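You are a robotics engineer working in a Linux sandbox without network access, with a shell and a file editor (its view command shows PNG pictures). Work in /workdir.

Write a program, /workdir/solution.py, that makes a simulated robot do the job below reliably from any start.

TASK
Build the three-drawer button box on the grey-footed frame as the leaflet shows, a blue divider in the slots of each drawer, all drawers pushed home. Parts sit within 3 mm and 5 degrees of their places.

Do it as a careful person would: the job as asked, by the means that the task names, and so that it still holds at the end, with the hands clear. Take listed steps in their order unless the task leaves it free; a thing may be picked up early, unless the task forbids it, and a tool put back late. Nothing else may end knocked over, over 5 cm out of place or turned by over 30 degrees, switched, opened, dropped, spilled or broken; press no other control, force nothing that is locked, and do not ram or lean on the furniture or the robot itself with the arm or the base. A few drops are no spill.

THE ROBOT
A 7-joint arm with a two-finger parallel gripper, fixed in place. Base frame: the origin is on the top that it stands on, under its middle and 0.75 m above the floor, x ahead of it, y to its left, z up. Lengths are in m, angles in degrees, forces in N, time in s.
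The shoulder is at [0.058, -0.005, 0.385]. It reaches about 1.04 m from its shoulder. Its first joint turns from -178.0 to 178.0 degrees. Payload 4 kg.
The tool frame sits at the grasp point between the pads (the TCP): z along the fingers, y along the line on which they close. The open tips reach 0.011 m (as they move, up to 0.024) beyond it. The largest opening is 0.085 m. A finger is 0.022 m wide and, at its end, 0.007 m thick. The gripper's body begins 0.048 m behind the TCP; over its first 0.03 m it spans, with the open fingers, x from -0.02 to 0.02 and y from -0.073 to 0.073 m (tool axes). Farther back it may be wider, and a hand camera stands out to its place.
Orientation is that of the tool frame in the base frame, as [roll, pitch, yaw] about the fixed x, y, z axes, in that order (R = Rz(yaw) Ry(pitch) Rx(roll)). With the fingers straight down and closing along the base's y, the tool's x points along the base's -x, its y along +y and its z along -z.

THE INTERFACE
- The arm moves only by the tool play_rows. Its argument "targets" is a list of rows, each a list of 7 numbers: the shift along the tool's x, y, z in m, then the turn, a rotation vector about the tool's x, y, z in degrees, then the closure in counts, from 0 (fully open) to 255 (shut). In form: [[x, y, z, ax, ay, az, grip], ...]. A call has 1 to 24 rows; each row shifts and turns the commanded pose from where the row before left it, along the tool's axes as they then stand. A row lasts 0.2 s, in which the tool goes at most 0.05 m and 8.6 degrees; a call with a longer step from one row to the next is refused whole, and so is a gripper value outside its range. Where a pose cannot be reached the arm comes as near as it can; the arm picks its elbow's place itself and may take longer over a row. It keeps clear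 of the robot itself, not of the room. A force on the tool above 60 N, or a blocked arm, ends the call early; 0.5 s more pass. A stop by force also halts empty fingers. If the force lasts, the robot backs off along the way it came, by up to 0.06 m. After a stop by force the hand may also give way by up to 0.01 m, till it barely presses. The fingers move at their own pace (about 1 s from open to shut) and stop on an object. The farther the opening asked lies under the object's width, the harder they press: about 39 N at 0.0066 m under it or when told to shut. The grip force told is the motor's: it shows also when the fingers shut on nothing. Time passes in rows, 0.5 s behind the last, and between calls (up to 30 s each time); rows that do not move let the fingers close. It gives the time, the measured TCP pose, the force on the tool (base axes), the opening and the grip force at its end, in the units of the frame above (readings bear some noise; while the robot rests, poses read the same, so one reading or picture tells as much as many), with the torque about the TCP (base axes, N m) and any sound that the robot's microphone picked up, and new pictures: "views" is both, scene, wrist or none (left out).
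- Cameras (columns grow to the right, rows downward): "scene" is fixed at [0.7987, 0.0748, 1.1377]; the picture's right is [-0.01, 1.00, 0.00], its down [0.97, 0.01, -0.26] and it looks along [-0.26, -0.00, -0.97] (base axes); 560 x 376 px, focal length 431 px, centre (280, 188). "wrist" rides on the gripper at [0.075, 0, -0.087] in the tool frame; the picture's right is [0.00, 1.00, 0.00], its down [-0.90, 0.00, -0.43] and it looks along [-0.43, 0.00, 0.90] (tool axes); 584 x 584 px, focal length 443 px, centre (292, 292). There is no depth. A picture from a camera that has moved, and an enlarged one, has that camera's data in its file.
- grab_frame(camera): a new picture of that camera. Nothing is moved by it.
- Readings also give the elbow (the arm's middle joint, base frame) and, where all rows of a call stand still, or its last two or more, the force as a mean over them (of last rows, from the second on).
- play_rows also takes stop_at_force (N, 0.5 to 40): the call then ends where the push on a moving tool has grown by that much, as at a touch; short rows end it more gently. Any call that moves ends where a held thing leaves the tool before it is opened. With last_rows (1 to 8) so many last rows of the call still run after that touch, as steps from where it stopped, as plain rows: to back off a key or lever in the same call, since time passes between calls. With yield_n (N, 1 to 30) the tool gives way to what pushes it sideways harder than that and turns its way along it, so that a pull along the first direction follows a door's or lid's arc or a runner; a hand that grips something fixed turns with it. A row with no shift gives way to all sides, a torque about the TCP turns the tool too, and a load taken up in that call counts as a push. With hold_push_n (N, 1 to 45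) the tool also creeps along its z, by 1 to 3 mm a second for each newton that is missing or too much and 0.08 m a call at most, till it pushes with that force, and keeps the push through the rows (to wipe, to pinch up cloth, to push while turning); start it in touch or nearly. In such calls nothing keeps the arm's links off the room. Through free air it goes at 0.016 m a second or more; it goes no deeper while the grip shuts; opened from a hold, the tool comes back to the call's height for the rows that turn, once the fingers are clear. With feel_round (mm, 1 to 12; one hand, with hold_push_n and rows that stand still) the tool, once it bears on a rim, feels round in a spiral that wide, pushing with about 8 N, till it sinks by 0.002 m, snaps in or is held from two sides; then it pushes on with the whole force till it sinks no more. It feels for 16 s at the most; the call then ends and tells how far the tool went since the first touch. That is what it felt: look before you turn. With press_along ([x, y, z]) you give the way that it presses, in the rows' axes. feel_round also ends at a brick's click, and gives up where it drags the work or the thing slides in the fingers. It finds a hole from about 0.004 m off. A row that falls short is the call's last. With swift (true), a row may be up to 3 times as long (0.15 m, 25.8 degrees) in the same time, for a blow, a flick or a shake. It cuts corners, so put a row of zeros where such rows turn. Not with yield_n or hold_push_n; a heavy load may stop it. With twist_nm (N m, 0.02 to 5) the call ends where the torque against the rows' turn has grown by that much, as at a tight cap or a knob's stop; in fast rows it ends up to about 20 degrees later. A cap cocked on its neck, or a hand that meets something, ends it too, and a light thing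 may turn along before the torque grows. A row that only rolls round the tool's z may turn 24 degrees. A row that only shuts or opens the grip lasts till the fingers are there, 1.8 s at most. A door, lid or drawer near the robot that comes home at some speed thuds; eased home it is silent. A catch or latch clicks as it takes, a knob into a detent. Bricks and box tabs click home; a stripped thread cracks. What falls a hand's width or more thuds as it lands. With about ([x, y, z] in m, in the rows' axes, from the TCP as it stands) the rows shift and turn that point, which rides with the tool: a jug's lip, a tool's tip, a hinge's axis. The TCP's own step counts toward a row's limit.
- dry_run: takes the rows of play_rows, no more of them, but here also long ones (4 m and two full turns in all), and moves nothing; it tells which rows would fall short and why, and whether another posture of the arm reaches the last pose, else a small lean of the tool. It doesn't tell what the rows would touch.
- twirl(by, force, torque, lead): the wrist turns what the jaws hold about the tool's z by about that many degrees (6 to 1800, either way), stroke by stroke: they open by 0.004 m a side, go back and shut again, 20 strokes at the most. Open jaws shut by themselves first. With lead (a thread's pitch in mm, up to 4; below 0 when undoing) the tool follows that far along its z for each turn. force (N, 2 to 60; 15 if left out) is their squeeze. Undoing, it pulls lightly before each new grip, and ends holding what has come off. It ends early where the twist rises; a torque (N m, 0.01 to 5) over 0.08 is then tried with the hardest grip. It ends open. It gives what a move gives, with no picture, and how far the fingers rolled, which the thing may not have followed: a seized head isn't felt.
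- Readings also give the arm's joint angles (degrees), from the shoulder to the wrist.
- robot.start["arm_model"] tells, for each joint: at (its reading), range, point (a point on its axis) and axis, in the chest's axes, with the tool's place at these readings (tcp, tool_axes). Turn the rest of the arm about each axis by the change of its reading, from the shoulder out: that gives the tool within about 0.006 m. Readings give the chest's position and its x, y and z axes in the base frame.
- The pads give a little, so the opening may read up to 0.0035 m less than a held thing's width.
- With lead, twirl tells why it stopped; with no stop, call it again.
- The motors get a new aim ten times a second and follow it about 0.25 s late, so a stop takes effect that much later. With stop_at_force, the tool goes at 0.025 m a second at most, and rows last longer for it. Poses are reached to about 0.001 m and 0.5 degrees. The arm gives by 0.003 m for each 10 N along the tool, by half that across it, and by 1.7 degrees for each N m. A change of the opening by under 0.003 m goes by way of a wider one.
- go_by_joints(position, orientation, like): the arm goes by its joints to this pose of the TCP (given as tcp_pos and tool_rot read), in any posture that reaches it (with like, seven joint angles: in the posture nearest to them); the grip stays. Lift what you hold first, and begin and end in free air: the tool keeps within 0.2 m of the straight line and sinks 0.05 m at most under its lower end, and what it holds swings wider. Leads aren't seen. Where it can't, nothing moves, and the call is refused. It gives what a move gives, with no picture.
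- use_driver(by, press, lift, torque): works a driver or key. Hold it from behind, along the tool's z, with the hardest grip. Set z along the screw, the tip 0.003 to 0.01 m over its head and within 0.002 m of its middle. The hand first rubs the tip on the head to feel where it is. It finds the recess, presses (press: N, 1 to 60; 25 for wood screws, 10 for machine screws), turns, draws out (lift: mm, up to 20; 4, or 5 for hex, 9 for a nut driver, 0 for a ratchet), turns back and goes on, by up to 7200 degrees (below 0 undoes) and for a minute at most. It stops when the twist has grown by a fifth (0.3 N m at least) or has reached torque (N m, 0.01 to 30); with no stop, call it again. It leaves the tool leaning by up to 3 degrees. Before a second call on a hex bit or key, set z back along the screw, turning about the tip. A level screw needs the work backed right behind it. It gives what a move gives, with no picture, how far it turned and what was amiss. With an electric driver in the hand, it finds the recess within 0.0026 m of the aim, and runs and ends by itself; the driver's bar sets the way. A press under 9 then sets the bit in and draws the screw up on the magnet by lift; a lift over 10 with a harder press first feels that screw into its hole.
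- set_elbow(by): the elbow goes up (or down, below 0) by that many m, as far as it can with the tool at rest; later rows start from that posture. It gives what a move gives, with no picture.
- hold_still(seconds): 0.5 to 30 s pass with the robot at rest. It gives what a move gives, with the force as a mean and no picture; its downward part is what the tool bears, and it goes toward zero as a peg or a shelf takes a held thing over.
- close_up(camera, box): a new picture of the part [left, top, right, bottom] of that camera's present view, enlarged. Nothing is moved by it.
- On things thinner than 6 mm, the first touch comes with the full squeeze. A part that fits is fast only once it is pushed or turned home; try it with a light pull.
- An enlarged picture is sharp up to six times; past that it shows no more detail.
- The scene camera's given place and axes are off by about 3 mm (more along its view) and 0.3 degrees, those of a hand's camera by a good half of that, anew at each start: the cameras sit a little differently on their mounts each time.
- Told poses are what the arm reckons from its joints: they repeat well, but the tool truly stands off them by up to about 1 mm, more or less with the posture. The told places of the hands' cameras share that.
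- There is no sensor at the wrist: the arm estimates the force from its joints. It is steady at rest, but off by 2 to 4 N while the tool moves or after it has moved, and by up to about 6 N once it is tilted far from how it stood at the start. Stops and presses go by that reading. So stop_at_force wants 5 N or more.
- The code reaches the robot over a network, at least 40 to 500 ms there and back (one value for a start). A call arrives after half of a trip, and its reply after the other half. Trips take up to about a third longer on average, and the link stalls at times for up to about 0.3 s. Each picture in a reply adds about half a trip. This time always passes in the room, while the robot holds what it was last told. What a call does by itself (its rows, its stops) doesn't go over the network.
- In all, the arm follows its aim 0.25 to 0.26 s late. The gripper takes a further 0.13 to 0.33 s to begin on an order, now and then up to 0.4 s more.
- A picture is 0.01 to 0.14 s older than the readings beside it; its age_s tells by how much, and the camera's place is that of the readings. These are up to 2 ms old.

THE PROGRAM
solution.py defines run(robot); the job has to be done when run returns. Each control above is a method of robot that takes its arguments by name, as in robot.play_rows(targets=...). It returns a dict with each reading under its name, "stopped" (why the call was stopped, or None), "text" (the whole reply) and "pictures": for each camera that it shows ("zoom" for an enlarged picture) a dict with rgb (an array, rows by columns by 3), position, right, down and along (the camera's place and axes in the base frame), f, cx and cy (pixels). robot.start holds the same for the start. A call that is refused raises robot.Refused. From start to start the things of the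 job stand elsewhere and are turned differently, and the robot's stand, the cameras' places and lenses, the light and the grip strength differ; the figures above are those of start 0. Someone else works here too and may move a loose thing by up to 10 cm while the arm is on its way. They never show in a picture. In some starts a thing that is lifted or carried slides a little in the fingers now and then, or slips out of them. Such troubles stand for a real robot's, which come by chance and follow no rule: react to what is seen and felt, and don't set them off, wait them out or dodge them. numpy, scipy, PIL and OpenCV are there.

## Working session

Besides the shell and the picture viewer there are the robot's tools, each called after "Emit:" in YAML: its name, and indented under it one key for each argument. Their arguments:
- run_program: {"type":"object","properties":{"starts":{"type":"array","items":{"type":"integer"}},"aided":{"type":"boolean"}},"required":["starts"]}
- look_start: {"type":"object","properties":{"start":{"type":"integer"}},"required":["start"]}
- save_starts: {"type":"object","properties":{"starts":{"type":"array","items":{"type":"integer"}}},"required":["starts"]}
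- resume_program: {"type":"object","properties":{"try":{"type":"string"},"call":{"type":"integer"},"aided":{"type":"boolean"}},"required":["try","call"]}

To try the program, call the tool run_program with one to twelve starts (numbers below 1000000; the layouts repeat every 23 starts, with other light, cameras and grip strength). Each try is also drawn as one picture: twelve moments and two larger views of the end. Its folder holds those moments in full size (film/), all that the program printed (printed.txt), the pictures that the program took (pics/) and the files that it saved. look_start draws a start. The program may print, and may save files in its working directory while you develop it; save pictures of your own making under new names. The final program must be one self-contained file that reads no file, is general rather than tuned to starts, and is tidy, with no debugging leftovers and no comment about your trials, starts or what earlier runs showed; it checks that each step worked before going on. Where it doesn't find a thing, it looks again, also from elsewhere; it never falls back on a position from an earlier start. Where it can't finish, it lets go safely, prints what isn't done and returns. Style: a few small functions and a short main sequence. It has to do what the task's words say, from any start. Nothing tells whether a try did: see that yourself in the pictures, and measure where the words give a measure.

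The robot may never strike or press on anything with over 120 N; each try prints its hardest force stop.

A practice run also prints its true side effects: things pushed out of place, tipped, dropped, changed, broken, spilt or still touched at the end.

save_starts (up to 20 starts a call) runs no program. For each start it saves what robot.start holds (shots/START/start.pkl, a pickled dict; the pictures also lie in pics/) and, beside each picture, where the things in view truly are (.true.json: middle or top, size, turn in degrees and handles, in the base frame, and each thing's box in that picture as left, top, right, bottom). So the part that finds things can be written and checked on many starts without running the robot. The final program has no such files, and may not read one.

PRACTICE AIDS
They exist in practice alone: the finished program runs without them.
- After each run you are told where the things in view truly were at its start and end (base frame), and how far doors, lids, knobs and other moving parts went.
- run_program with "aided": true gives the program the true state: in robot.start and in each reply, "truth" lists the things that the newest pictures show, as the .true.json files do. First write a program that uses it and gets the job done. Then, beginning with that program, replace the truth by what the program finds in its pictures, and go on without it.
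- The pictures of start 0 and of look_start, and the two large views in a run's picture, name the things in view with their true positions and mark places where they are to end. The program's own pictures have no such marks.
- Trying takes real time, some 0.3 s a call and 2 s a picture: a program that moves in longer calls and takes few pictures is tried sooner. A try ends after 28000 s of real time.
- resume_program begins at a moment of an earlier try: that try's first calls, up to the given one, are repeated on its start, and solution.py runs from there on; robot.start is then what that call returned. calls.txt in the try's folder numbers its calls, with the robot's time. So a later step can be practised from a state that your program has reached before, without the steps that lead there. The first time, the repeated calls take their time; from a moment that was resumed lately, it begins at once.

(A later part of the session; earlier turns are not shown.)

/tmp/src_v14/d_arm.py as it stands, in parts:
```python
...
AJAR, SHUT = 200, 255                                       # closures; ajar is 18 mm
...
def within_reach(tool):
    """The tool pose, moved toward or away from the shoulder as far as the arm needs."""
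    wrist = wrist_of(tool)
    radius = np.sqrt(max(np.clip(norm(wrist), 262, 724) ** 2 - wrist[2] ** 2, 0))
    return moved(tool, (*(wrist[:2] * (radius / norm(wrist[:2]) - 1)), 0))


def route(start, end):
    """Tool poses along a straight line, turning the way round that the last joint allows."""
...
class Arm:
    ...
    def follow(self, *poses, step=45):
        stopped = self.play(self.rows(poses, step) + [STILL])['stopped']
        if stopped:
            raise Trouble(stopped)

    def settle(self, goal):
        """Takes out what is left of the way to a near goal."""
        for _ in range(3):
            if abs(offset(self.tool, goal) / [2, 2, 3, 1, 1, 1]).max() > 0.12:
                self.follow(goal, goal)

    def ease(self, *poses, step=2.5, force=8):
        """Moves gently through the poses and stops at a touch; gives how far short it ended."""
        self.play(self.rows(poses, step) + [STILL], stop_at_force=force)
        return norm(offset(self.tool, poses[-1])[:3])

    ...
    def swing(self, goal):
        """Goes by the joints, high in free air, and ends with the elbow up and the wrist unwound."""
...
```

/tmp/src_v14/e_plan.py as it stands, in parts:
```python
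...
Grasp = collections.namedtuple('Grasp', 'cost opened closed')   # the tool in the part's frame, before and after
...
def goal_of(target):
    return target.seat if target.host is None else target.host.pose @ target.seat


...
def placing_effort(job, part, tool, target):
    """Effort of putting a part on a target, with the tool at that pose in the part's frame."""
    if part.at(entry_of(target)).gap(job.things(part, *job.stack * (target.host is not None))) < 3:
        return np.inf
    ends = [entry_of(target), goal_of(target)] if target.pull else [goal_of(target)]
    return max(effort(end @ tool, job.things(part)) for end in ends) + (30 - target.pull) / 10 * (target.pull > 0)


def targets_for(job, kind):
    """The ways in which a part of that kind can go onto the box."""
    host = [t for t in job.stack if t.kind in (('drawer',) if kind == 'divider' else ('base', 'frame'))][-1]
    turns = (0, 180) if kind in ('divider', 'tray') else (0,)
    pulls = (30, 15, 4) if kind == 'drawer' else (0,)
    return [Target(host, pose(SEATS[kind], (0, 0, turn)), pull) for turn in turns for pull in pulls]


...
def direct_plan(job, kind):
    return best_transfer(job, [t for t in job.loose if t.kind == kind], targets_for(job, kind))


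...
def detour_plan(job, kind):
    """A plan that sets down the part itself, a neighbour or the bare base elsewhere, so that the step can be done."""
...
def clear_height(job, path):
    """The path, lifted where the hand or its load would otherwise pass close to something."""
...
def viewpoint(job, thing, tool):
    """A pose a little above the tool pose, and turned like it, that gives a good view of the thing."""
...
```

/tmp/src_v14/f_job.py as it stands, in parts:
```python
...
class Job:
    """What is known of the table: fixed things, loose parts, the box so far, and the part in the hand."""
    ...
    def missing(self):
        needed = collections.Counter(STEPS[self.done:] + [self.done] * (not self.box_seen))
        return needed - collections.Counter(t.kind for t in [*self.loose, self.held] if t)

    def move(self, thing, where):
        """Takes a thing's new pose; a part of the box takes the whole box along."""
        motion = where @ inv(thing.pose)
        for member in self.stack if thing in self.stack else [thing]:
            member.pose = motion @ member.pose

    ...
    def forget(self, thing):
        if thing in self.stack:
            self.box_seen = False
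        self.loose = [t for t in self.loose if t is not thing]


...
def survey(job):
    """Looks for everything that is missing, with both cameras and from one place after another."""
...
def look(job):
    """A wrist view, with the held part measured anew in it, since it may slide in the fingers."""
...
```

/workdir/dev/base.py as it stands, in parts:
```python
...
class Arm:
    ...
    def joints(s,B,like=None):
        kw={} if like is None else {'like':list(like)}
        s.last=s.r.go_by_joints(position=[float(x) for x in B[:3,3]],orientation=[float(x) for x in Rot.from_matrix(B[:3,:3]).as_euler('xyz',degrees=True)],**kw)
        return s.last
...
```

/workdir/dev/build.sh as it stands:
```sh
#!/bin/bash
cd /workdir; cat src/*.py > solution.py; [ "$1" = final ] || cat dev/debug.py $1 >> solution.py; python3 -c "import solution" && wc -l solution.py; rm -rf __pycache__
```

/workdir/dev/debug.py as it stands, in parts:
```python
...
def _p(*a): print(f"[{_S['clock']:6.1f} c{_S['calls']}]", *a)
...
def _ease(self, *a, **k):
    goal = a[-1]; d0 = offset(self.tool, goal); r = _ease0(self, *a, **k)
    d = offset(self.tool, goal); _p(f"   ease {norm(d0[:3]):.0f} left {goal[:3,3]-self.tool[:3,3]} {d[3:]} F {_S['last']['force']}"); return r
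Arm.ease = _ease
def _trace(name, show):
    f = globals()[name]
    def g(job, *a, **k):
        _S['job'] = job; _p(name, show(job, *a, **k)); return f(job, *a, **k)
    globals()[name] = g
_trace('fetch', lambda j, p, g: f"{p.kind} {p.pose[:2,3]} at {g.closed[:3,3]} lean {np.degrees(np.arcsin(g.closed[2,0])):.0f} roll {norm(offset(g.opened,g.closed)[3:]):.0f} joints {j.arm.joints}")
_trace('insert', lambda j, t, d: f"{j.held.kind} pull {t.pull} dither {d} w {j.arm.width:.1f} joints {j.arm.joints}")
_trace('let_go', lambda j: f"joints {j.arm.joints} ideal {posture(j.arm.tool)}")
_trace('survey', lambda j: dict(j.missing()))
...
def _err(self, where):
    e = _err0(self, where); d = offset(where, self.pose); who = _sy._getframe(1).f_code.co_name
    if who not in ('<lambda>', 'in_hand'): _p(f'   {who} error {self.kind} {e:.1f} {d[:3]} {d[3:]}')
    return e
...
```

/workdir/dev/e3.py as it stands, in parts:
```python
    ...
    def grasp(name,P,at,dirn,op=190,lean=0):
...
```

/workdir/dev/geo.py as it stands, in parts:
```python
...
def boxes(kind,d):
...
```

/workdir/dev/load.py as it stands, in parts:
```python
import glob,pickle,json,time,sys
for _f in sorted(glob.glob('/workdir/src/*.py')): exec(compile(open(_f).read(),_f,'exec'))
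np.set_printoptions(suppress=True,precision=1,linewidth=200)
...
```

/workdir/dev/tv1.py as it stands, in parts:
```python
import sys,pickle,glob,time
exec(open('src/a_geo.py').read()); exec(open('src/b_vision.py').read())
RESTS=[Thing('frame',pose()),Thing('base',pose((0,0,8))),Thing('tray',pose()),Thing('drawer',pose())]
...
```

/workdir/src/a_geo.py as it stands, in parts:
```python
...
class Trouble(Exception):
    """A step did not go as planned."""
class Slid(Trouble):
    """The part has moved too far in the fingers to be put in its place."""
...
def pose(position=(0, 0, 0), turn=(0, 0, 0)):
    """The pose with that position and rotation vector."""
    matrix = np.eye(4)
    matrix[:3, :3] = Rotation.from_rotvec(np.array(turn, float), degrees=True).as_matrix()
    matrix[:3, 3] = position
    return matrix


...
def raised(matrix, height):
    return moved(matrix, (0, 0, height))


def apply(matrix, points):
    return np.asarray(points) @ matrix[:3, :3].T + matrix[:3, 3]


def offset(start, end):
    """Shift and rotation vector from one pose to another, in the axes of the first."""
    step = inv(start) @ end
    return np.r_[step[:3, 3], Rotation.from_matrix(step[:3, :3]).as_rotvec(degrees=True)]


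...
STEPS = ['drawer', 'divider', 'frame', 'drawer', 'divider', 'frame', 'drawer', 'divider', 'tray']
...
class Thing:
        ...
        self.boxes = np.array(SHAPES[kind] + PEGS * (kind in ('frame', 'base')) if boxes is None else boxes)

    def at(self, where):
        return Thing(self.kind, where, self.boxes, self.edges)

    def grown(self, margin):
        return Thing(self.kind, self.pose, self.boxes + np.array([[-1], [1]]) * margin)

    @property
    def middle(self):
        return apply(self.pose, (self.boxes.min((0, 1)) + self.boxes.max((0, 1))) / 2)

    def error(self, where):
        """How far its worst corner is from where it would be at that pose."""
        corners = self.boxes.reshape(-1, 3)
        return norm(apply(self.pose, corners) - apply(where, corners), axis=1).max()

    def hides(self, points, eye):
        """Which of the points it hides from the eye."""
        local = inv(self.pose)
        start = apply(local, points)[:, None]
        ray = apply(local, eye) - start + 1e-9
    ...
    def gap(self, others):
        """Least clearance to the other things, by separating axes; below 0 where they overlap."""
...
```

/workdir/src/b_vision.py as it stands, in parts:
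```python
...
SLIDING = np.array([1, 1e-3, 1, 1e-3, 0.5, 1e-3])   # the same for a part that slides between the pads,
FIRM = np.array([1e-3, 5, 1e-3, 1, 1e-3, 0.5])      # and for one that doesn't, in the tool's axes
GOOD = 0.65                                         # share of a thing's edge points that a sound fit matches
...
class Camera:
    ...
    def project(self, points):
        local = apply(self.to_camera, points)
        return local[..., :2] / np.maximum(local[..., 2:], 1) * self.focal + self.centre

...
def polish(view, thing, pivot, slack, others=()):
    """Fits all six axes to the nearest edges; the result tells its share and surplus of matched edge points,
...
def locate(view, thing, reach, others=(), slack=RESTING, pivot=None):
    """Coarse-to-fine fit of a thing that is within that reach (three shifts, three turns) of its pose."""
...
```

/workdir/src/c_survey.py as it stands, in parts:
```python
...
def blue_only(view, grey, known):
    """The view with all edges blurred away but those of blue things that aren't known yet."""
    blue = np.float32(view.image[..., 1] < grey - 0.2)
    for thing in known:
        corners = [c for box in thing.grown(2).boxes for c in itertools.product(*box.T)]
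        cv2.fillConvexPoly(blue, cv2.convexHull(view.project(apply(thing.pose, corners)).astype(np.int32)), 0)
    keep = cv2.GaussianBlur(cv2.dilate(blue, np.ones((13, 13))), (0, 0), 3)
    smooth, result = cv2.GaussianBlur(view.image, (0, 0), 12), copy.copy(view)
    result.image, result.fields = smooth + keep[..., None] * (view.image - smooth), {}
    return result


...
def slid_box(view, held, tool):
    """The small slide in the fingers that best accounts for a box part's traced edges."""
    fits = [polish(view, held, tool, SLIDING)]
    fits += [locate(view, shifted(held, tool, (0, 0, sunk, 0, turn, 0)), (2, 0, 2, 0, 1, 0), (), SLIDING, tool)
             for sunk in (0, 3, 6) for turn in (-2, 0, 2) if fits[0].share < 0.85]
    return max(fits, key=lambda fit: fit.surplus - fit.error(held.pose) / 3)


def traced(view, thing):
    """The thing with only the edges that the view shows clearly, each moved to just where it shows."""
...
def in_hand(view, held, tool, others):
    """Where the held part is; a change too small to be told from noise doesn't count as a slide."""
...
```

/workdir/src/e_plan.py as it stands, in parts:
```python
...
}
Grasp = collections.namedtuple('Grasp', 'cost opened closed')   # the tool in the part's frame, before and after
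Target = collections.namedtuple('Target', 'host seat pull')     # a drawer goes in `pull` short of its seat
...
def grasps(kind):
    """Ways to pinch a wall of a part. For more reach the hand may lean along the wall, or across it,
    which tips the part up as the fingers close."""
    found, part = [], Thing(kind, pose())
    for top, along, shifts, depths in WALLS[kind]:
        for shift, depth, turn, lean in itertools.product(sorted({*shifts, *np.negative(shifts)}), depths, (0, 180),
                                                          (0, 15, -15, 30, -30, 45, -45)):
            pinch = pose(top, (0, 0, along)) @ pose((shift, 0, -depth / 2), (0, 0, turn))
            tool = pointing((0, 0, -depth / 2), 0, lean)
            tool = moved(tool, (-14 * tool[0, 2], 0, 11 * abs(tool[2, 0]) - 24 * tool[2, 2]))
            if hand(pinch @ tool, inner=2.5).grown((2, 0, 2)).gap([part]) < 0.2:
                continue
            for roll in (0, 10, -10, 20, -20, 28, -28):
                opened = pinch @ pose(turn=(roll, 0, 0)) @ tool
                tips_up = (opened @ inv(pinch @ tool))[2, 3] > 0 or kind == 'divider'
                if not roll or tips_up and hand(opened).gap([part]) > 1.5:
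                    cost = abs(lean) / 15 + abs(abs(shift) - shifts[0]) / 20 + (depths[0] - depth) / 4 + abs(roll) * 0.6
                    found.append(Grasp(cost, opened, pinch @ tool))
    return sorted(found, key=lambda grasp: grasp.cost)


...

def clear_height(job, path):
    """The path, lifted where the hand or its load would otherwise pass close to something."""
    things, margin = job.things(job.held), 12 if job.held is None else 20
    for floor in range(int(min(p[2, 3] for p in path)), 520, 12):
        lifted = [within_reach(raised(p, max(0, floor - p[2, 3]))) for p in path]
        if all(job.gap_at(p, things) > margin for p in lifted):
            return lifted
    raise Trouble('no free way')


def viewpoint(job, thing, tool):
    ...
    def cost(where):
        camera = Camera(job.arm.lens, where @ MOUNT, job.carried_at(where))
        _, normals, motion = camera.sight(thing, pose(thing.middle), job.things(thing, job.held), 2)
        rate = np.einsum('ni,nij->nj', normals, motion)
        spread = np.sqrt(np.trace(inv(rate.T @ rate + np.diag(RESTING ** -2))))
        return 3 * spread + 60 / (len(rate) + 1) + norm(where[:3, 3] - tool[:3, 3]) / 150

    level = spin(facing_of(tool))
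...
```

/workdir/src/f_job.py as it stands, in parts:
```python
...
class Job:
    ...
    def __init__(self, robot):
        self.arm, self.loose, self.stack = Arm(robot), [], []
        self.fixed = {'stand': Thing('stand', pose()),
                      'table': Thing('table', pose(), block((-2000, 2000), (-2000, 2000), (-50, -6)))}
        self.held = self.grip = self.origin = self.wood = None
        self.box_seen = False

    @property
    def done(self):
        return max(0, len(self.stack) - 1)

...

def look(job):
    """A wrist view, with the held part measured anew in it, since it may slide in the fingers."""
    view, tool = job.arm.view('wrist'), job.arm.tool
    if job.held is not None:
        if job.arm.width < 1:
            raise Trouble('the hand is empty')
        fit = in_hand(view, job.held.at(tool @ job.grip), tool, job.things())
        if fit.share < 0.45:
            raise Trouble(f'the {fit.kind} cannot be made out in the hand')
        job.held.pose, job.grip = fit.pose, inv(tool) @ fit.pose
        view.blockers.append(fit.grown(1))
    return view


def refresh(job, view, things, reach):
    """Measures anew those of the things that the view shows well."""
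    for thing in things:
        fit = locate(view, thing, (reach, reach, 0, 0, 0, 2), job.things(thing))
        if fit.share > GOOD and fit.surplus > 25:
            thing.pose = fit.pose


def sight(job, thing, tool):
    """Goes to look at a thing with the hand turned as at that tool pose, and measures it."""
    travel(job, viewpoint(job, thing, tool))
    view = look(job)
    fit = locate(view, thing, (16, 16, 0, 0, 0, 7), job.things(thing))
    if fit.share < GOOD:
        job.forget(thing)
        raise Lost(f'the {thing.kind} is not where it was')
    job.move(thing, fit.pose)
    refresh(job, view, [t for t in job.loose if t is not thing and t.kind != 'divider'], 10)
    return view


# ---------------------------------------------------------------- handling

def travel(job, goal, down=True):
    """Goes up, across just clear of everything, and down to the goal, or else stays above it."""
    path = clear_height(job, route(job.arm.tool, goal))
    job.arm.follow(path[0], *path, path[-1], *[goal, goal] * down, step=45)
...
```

```bash
cd /workdir && python3 - <<'E'
def sub(path, old, new, count=1):
    s=open(path).read(); assert old in s, (path, old); open(path,'w').write(s.replace(old,new,count))
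A,B,C,D,E_,F=['src/'+n for n in ('a_geo.py','b_vision.py','c_survey.py','d_arm.py','e_plan.py','f_job.py')]
sub(C,"if fits[0].share < 0.85]","if fits[0].share < 0.78]")
sub(A,'''    @property
    def middle(self):''','''    @property
    def corners(self):
        return apply(self.pose, list(itertools.product(*zip(self.boxes.min((0, 1)), self.boxes.max((0, 1))))))

    @property
    def middle(self):''')
sub(A,"return apply(self.pose, (self.boxes.min((0, 1)) + self.boxes.max((0, 1))) / 2)","return self.corners.mean(0)")
sub(A,'''        corners = self.boxes.reshape(-1, 3)
        return norm(apply(self.pose, corners) - apply(where, corners), axis=1).max()''','''        return norm(self.corners - self.at(where).corners, axis=1).max()''')
sub(C,'''        corners = [c for box in thing.grown(2).boxes for c in itertools.product(*box.T)]
        cv2.fillConvexPoly(blue, cv2.convexHull(view.project(apply(thing.pose, corners)).astype(np.int32)), 0)''','''        cv2.fillConvexPoly(blue, cv2.convexHull(view.project(thing.grown(2).corners).astype(np.int32)), 0)''')
sub(E_,'''def clear_height(job, path):
    """The path, lifted where the hand or its load would otherwise pass close to something."""
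    things, margin = job.things(job.held), 12 if job.held is None else 20
''','''def clear_height(job, path, doubt=0):
    """The path, lifted where the hand or its load would otherwise pass close to something.
    What can be moved counts as larger by the doubt."""
    things, margin = [t if t in job.fixed.values() else t.grown(doubt) for t in job.things()], 12 if job.held is None else 20
''')
sub(E_,'''        return 3 * spread + 60 / (len(rate) + 1) + norm(where[:3, 3] - tool[:3, 3]) / 150
''','''        cut_off = np.mean(abs(camera.project(thing.grown(8).corners) - camera.centre).max(1) > camera.centre.min())
        return 3 * spread + 60 / (len(rate) + 1) + 3 * cut_off + norm(where[:3, 3] - tool[:3, 3]) / 150
''')
s=open(F).read()
i=s.index('def look(job):')
s=s[:i]+'''def look(job):
    """A wrist view, with the held part measured anew in it, since it may slide in the fingers."""
    view, tool, part = job.arm.view('wrist'), job.arm.tool, job.held
    if part is not None:
        if job.arm.width < 1:
            raise Trouble('the hand is empty')
        fit = in_hand(view, part.at(tool @ job.grip), tool, job.things())
        if fit.share < 0.45 or part.kind != 'divider' and (fit.share < 0.75 or fit.error(tool @ job.grip) > 7):
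            raise Slid(f'the {part.kind} has moved in the fingers')
        part.pose, job.grip = fit.pose, inv(tool) @ fit.pose
        view.blockers.append(fit.grown(1))
    return view


def refresh(job, view, things, reach):
    """Measures anew those of the things that the view shows well."""
    for thing in things:
        fit = locate(view, thing, (reach, reach, 0, 0, 0, 2), job.things(thing))
        if fit.share > GOOD and fit.surplus > 25:
            thing.pose = fit.pose


def sight(job, thing, tool, doubt=(100, 100, 0)):
    """Goes to look at a thing with the hand turned as at that tool pose, and measures it."""
    travel(job, viewpoint(job, thing, tool), doubt)
    view = look(job)
    fit = locate(view, thing, (16, 16, 12 * (thing.kind == 'divider'), 0, 0, 7), job.things(thing))
    if fit.share < GOOD:
        job.forget(thing)
        raise Trouble(f'the {thing.kind} is not where it was')
    job.move(thing, fit.pose)
    refresh(job, view, [t for t in job.loose if t is not thing and t.kind != 'divider'], 10)
    return view


# ---------------------------------------------------------------- handling

def travel(job, goal, doubt=0, down=True):
    """Goes up, across just clear of everything, and down to the goal, or else stays above it."""
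    path = clear_height(job, route(job.arm.tool, goal), doubt)
    job.arm.follow(path[0], *path, path[-1], *[goal, goal] * down)


def pinch(job, part, grasp):
    """Closes the fingers on a wall of the part; gives where the part should then be, in the tool's frame."""
    arm, tool = job.arm, part.pose @ grasp.opened @ pose((0, -job.squint, 0))
    travel(job, tool, down=False)
    if arm.ease(tool, step=5) > 3:
        raise Trouble(f'the fingers met something on the way to the {part.kind}')
    miss = offset(tool, arm.tool) * (1, 0, 1, 0, 1, 0)
    arm.grip(SHUT)
    job.forget(part)
    if not 1.5 < arm.width < 5.5 + grasp.roll / 3:
        raise Trouble(f'the fingers did not close on the wall of the {part.kind}')
    return inv(grasp.closed @ pose(miss[:3], miss[3:]))


def fetch(job, part, grasp):
    """Pinches a part, notes how it shows in the fingers, and lifts it off."""
    arm = job.arm
    arm.grip(AJAR)
    if abs(arm.joints[2]) > 50 or abs(arm.joints[4]) > 90:
        arm.follow(within_reach(raised(arm.tool, 360 - arm.tool[2, 3])))
        above = part.pose @ grasp.opened
        arm.swing(within_reach(raised(above, 360 - above[2, 3])))
    sight(job, part, raised(part.pose @ grasp.opened, 20))
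    if part in job.stack or part.gap(job.stack) > 3:
        job.origin = part.pose
    grip = pinch(job, part, grasp)
    view = arm.view('wrist')
    fit = locate(view, part.at(arm.tool @ grip), (0, 4, 0, 0, 0, 0), job.things(part), FIRM, arm.tool)
    job.squint = (inv(arm.tool) @ fit.pose @ inv(grip))[1, 3]
    if part.kind != 'divider':
        fit = traced(view, polish(view, fit, arm.tool, SLIDING * (0.1 + grasp.roll / 8)))
    job.held, job.grip, part.edges = part, inv(arm.tool) @ fit.pose, fit.edges
    arm.follow(raised(arm.tool, 20), step=8)


def let_go(job, where):
    part, job.held = job.held, None
    part.pose, part.edges = where, None
    job.arm.grip(AJAR)
    if part not in job.stack:
        job.loose.append(part)


def set_down(job, place):
    """Lowers the held part until it bears, allowing that it may hang low in the fingers, and lets go."""
    travel(job, raised(place, 45) @ inv(job.grip), (0, 0, 45))
    job.arm.ease(raised(place, -1) @ inv(job.grip), step=4, force=10)
    let_go(job, place)


def way_in(kind, target):
    """Offsets from the seat, in the axes of the host, through which a part goes home.
    A close-fitting part goes in tilted, its low end first and then against its wall, which makes room for the other."""
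    out = -target.pull
    if kind == 'drawer':
        return [pose((-2.3, out, 54), (0, 4, 0)), *2 * [pose((-2.3, out, 45.5), (0, 4, 0))],
                *2 * [pose((0.9, out, 45.5), (0, 4, 0))], pose((1.2, out, 39)), pose((0, out, 30)), pose((0, out, 2)),
                *3 * [pose((0, 0.8, 2))], pose((0, 0.8, -1))]
    if kind == 'divider':
        return [pose((0, -3, 46), (-5, 0, 0)), *2 * [pose((0, -3, 37), (-5, 0, 0))],
                *2 * [pose((0, 0.7, 37), (-5, 0, 0))], pose((0, 1, 32)), pose((0, 0.7, -1))]
    return [pose((0, 0, 13)), pose((0, 0, -1))]


def insert(job, target):
    """Lowers the held part into its seat, sliding a drawer home, and checks that it sits there."""
    arm, part, way = job.arm, job.held, way_in(job.held.kind, target)

    def tool_at(step):
        return target.host.pose @ pose(DITHERS[job.misses % len(DITHERS)]) @ step @ target.seat @ inv(job.grip)

    sight(job, target.host, raised(tool_at(way[0]), -10))
    travel(job, raised(tool_at(way[0]), 4))
    refresh(job, look(job), [target.host], 3)
    arm.settle(tool_at(way[0]))
    if 1.5 < arm.ease(*map(tool_at, way[1:])) < 6:
        arm.ease(tool_at(way[-1]))
    job.misses += 1
    look(job)
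    if part.error(goal_of(target)) > 3.5:
        raise Trouble(f'the {part.kind} did not go home')


def check(job, part, target):
    """Looks at the part that was let go, and counts it to the box if it sits in its place."""
    view = sight(job, part, job.arm.tool, 0)
    if part.kind in ('drawer', 'divider'):
        refresh(job, view, [target.host], 4)
    if part.error(goal_of(target)) > 2.5:
        raise Trouble(f'the {part.kind} is not in its place')
    job.forget(part)
    job.stack.append(part)
    job.misses = 0


def take(job, kind):
    """Gets a part of that kind into the hand; where none can be taken to the box, something is moved first."""
    plan = direct_plan(job, kind)
    if plan.part is None:
        survey(job)
        plan = detour_plan(job, kind)
        if plan.part is not None:
            fetch(job, plan.part, plan.grasp)
            set_down(job, plan.target.seat)
            plan = direct_plan(job, kind)
    if plan.part is None:
        raise Trouble(f'no way to take a {kind} to the box')
    fetch(job, plan.part, plan.grasp)


def install(job, kind):
    """One step of the leaflet."""
    if not job.box_seen:
        raise Trouble('the grey-footed frame is not to be seen')
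    if job.held is None:
        take(job, kind)
    part = job.held
    target = min(targets_for(job, kind), key=lambda t: placing_effort(job, part, inv(job.grip), t))
    insert(job, target)
    let_go(job, part.pose)
    check(job, part, target)


def recover(job, put_back):
    """Gets the hand clear, puts a held part back if asked to, and looks for whatever is missing."""
    arm = job.arm
    if job.held is None or arm.width < 1:
        job.held = None
        arm.grip(AJAR)
    arm.follow(clear_height(job, [arm.tool])[0], step=10)
    if put_back and job.held is not None:
        set_down(job, job.origin)
    if job.missing():
        survey(job)


def run(robot):
    job, troubles = Job(robot), []
    survey(job)
    while job.done < len(STEPS) and len(troubles) < 10:
        try:
            if troubles:
                recover(job, put_back=isinstance(troubles[-1], Slid) or job.misses % 3 == 0 < job.misses)
            install(job, STEPS[job.done])
            troubles = []
        except Trouble as trouble:
            print(f'Step {job.done + 1}: {trouble}')
            troubles.append(trouble)
    if troubles:
        print('Not done:', ', '.join(STEPS[job.done:]))
        if job.held is not None:
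            set_down(job, job.origin)
    job.arm.follow(within_reach(raised(job.arm.tool, 100)))
'''
s=s.replace('''        self.box_seen = False

    @property''','''        self.box_seen = False
        self.squint = 0         # how far to the side the wrist camera sees what is midway between the fingers
        self.misses = 0         # how often the present step's part has been tried in its seat

    @property''',1)
s=s.replace('''# ---------------------------------------------------------------- handling
''','''# ---------------------------------------------------------------- handling

DITHERS = [(0, 0, 0), (0, 0, 0), (0.8, 0, 0), (-0.8, 0, 0), (0, -0.8, 0)]     # added to the aim, try by try

''',1)
open(F,'w').write(s)
sub(E_,"'cost opened closed')   # the tool in the part's frame, before and after","'cost opened closed roll')  # the tool in the part's frame, before and after")
sub(E_,"Grasp(cost, opened, pinch @ tool)","Grasp(cost, opened, pinch @ tool, abs(roll))")
G='dev/debug.py'
sub(G,'''lambda j, t, d: f"{j.held.kind} pull {t.pull} dither {d} w''','''lambda j, t: f"{j.held.kind} pull {t.pull} misses {j.misses} squint {j.squint:.1f} w''')
sub(G,"_trace('let_go', lambda j:","_trace('let_go', lambda j, w:")
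sub(G,"if who not in ('<lambda>', 'in_hand')","if who not in ('<lambda>', 'in_hand', 'look')")
sub(G,"d = offset(self.tool, goal); _p(f\"   ease","d = offset(self.tool, goal); _p(f\"   ease")
E
dev/build.sh && cat dev/tp1.py
```

```text
1178 solution.py
exec(open('dev/load.py').read())
class Rb: pass
def mkjob(s):
    d=pickle.load(open(f'shots/{s}/start.pkl','rb')); rb=Rb(); rb.start=d
    job=Job(rb); p=d['pictures']['scene']
    w=pose(1000*np.asarray(p['position'])); w[:3,:3]=Rotation.from_matrix(np.array([p['right'],p['down'],p['along']]).T).as_matrix()
    v=View(p,w); job.fixed['leaflet']=find_leaflet(v).grown(8); job.wood=table_maps(v,0)[0]
    for t in json.load(open(f'shots/{s}/pics/000_scene.true.json'))['things']:
        k=KN.get(t['name'])
        if not k: continue
        P=pose((t['centre'][0]*1000,t['centre'][1]*1000,0),(0,0,t['yaw']))@pose({'base':(0,-2,8),'drawer':(0,9,0),'divider':(0,0,6)}.get(k,(0,0,0)))
        if k=='base': job.stack=[Thing(k,P)]; job.box_seen=True
        else: job.loose.append(Thing(k,P))
    dv=[t for t in job.loose if t.kind=='divider']
    job.fixed['rack']=Thing('rack',raised(dv[1].pose,-6))
    return job
def lean(g): return round(np.degrees(np.arcsin(g[2,0])))
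def desc(p):
    g=p.grasp; roll=norm(offset(g.opened,g.closed)[3:]); l=lean(g.closed)
    return f'{p.cost:.1f}'+(f' L{l}' if l else '')+(f' R{roll:.0f}' if roll>1 else '')+(f' p{p.target.pull}' if 0<p.target.pull<30 else '')
def sim(job):
    out=[]
    for kind in STEPS:
        p=direct_plan(job,kind); pre=''
        if p.cost==np.inf:
            q=detour_plan(job,kind)
            if q.cost<np.inf:
                pre=f'[move {q.part.kind} {desc(q)} to {q.target.seat[:2,3]}] '; q.part.pose=q.target.seat; p=direct_plan(job,kind)
        if p.cost==np.inf: p=Plan(0,[t for t in job.loose if t.kind==kind][0],None,targets_for(job,kind)[0]); out.append(f'{kind[:3]} ***NONE***')
        else: out.append(f'{pre}{kind[:3]} {desc(p)}')
        cell=norm((GRID-p.part.middle)[...,:2],axis=2)<100; job.wood=np.where(cell,1,job.wood).astype(np.float32)
        job.forget(p.part); p.part.pose=goal_of(p.target); job.stack.append(p.part)
    return out
if __name__=='__main__':
    t0=time.time(); print({k:len(grasps(k)) for k in WALLS},time.time()-t0)
    for s in map(int,sys.argv[1:]):
        job=mkjob(s); t0=time.time()
        print(s,' | '.join(sim(job)),f'{time.time()-t0:.1f}s')
```

```bash
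cd /workdir && python3 - <<'E'
def sub(path, old, new, count=1):
    s=open(path).read(); assert old in s, (path, old); open(path,'w').write(s.replace(old,new,count))
A,B,C,D,E_,F=['src/'+n for n in ('a_geo.py','b_vision.py','c_survey.py','d_arm.py','e_plan.py','f_job.py')]
sub(E_,'''    things, margin = [t if t in job.fixed.values() else t.grown(doubt) for t in job.things()], 12 if job.held is None else 20
''','''    things = [t if t in job.fixed.values() else t.grown(doubt) for t in job.things(job.held)]
    margin = 12 if job.held is None else 20
''')
sub(F,'''    if part not in job.stack:
        job.loose.append(part)
''','''    if part in job.stack:
        job.box_seen = True
    else:
        job.loose.append(part)
''')
E
cat > dev/sub.py <<'E'
def sub(path, old, new, count=1):
    s=open(path).read(); assert old in s, (path, old); open(path,'w').write(s.replace(old,new,count))
A,B,C,D,E_,F=['/workdir/src/'+n for n in ('a_geo.py','b_vision.py','c_survey.py','d_arm.py','e_plan.py','f_job.py')]
G='/workdir/dev/debug.py'
E
dev/build.sh && python3 dev/tp1.py 2 4 5
```

```text
1181 solution.py
{'frame': 530, 'base': 530, 'tray': 664, 'drawer': 368, 'divider': 1470} 0.6891813278198242
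2 dra 2.1 | div 2.7 | fra 1.1 | dra 2.4 | div 2.7 | fra 2.3 | dra 2.7 | div 2.7 | tra 1.6 4.2s
4 dra 2.6 | div 2.7 | fra 1.2 | dra 2.6 | div 2.7 | fra 3.5 L-30 | dra 4.8 | div 5.1 L-15 | tra 2.0 4.4s
5 dra 2.1 | div 2.7 | fra 2.2 L-15 | dra 2.5 | div 2.7 | fra 3.1 L-30 | dra 7.9 L30 p15 | div 5.0 L15 | tra 1.6 4.2s
```

Emit:
run_program:
  starts: [2]

```text
start 2: the program ran to its end; ended at 763 s after 333 calls; force stops 0; side effects: none; picture: runs/015_start2/film.png
truly, at the start (base frame, m): grey-footed drawer frame middle [0.519, -0.045, 0.033], turned -134.0 degrees; white drawer frame middle [0.302, 0.006, 0.029], turned -41.0 degrees; white drawer frame middle [0.378, -0.176, 0.029], turned -67.0 degrees; white top tray middle [0.216, -0.307, 0.013], turned -157.0 degrees; frosted drawer middle [0.467, 0.221, 0.022], turned 143.0 degrees; blue divider middle [0.571, 0.285, 0.025], turned 45.0 degrees; frosted drawer middle [0.636, 0.06, 0.022], turned 49.0 degrees; blue divider middle [0.599, 0.313, 0.025], turned 45.0 degrees; frosted drawer middle [0.751, 0.202, 0.022], turned 61.0 degrees; blue divider middle [0.627, 0.342, 0.025], turned 45.0 degrees; leaflet middle [0.27, 0.344, 0.133], turned 60.0 degrees
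truly, at the end (base frame, m): grey-footed drawer frame middle [0.52, -0.053, 0.033], turned -133.0 degrees; white drawer frame middle [0.302, 0.006, 0.029], turned -41.0 degrees; white drawer frame middle [0.519, -0.052, 0.087], turned -133.0 degrees; white top tray middle [0.216, -0.307, 0.013], turned -157.0 degrees; frosted drawer middle [0.511, -0.045, 0.034], turned -133.0 degrees; blue divider middle [0.571, 0.285, 0.025], turned 45.0 degrees; frosted drawer middle [0.635, 0.063, 0.022], turned 51.0 degrees; blue divider middle [0.599, 0.313, 0.025], turned 45.0 degrees; frosted drawer middle [0.751, 0.202, 0.022], turned 61.0 degrees; blue divider middle [0.518, -0.051, 0.034], turned 47.0 degrees
, 17.3, 117.5, -27.9, 25.3, -100.2]
[ 686.1 c301]    ease 60 left [ 1.1 -0.7 -2.4] [-0.1  0.1 -0.4] F [-2.9, 1.2, 1.1]
[ 687.4 c302]    ease 3 left [ 1.  -0.7 -2.3] [-0.1  0.1 -0.1] F [-4.2, 0.9, 6.4]
[ 688.3 c303]    v75 in_hand drawer share 0.42 n 53 d [-0.   0.  -0.5] [0.06, -0.21, 0.22] SLID 
Step 4: the drawer has moved in the fingers
[ 691.2 c304] set_down [627.9  67.4  -0.1] yaw 50.85 tilt -0.27,-0.18
[ 702.7 c307]    ease 45 left [ 0.3  0.2 -1.2] [-0.4  0.1  0.4] F [-1.3, -2.3, 2.4]
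[ 702.7 c307] let_go joints [ -1.1  69.  -15.9  59.1  18.6  54.4  35.2] ideal [ 6.  68.   0.  58.7  0.  53.6 45.1]
[ 704.0 c308] fetch drawer [627.9  67.4] at [ 37.  -56.5  44. ] lean 0 roll 0 joints [ -1.   69.1 -15.9  59.1  18.7  54.3  35.2]
[ 710.0 c311]    v76 sight drawer share 0.78 n 404 d [-0.5  0.4 -0.1] [0.03, -0.06, 0.5] [627.3  67.3  -0.2] yaw 51.35 tilt -0.21,-0.14
[ 714.9 c313]    ease 35 left [-0.8  0.1 -0. ] [ 0.1  0.1 -0.1] F [-2.1, -0.2, 1.1]
[ 717.4 c315]    v77 fetch drawer share 0.73 n 103 d [0.  0.5 0. ] [0.15, -0.0, -0.1] [628.   67.   -0.2] yaw 51.40 tilt -0.11,-0.05
[ 719.1 c316] insert drawer pull 30 misses 7 squint 0.5 w 2.8 joints [ -0.9  66.9 -15.5  59.9  17.8  55.2  35.7]
[ 728.4 c319]    v78 in_hand drawer share 0.95 n 102 d [-0.  -0.1 -0. ] [-0.01, 0.0, -0.0]  
[ 728.4 c319]    v78 sight frame share 0.94 n 207 d [0.9 0.1 1.8] [0.16, -0.02, 0.05] [519.9 -49.8  58.3] yaw -132.26 tilt -0.24,0.07
[ 731.8 c321]    v79 in_hand drawer share 0.83 n 102 d [-0.   0.1 -0. ] [-0.01, 0.0, -0.03]  
[ 731.8 c321]    v79 refresh frame share 0.92 n 78 d [-1.   0.3 -1.6] [-0.01, 0.07, -0.02] [520.8 -49.2  56.7] yaw -132.28 tilt -0.30,0.06
[ 746.1 c326]    STOP stopped in row 20: the force on the tool changed by as much  [-2.5, 0.3, 1.3] [0.4519, -0.0394, 0.1059] [8.0, 41.4, 20.2, 117.7, -32.4, 26.3, -95.5]
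[ 746.1 c326]    ease 61 left [ 1.4 -0.4 -2.5] [ 0.1  0.1 -0.2] F [-2.5, 0.3, 1.3]
[ 747.3 c327]    ease 3 left [ 1.4 -0.4 -2.4] [ 0.1  0.  -0.2] F [-4.6, 1.6, 5.7]
[ 748.2 c328]    v80 in_hand drawer share 0.38 n 47 d [-0.1  0.  -0.7] [0.34, 0.61, 0.05] SLID 
Step 4: the drawer has moved in the fingers
Not done: drawer, divider, frame, drawer, divider, tray
[ 748.2 c328] set_down [627.3  67.3  -0.2] yaw 51.35 tilt -0.21,-0.14
[ 760.5 c331]    ease 44 left [-0.1  0.3 -0.9] [-0.3  0.  -0.2] F [-1.8, 0.2, 3.1]
[ 760.5 c331] let_go joints [  0.6  68.5 -11.7  59.4  13.9  53.5  37.6] ideal [ 6.1 68.   0.  59.   0.  53.2 44.9]
[ 763.4 c333] END real 798 done 3
```

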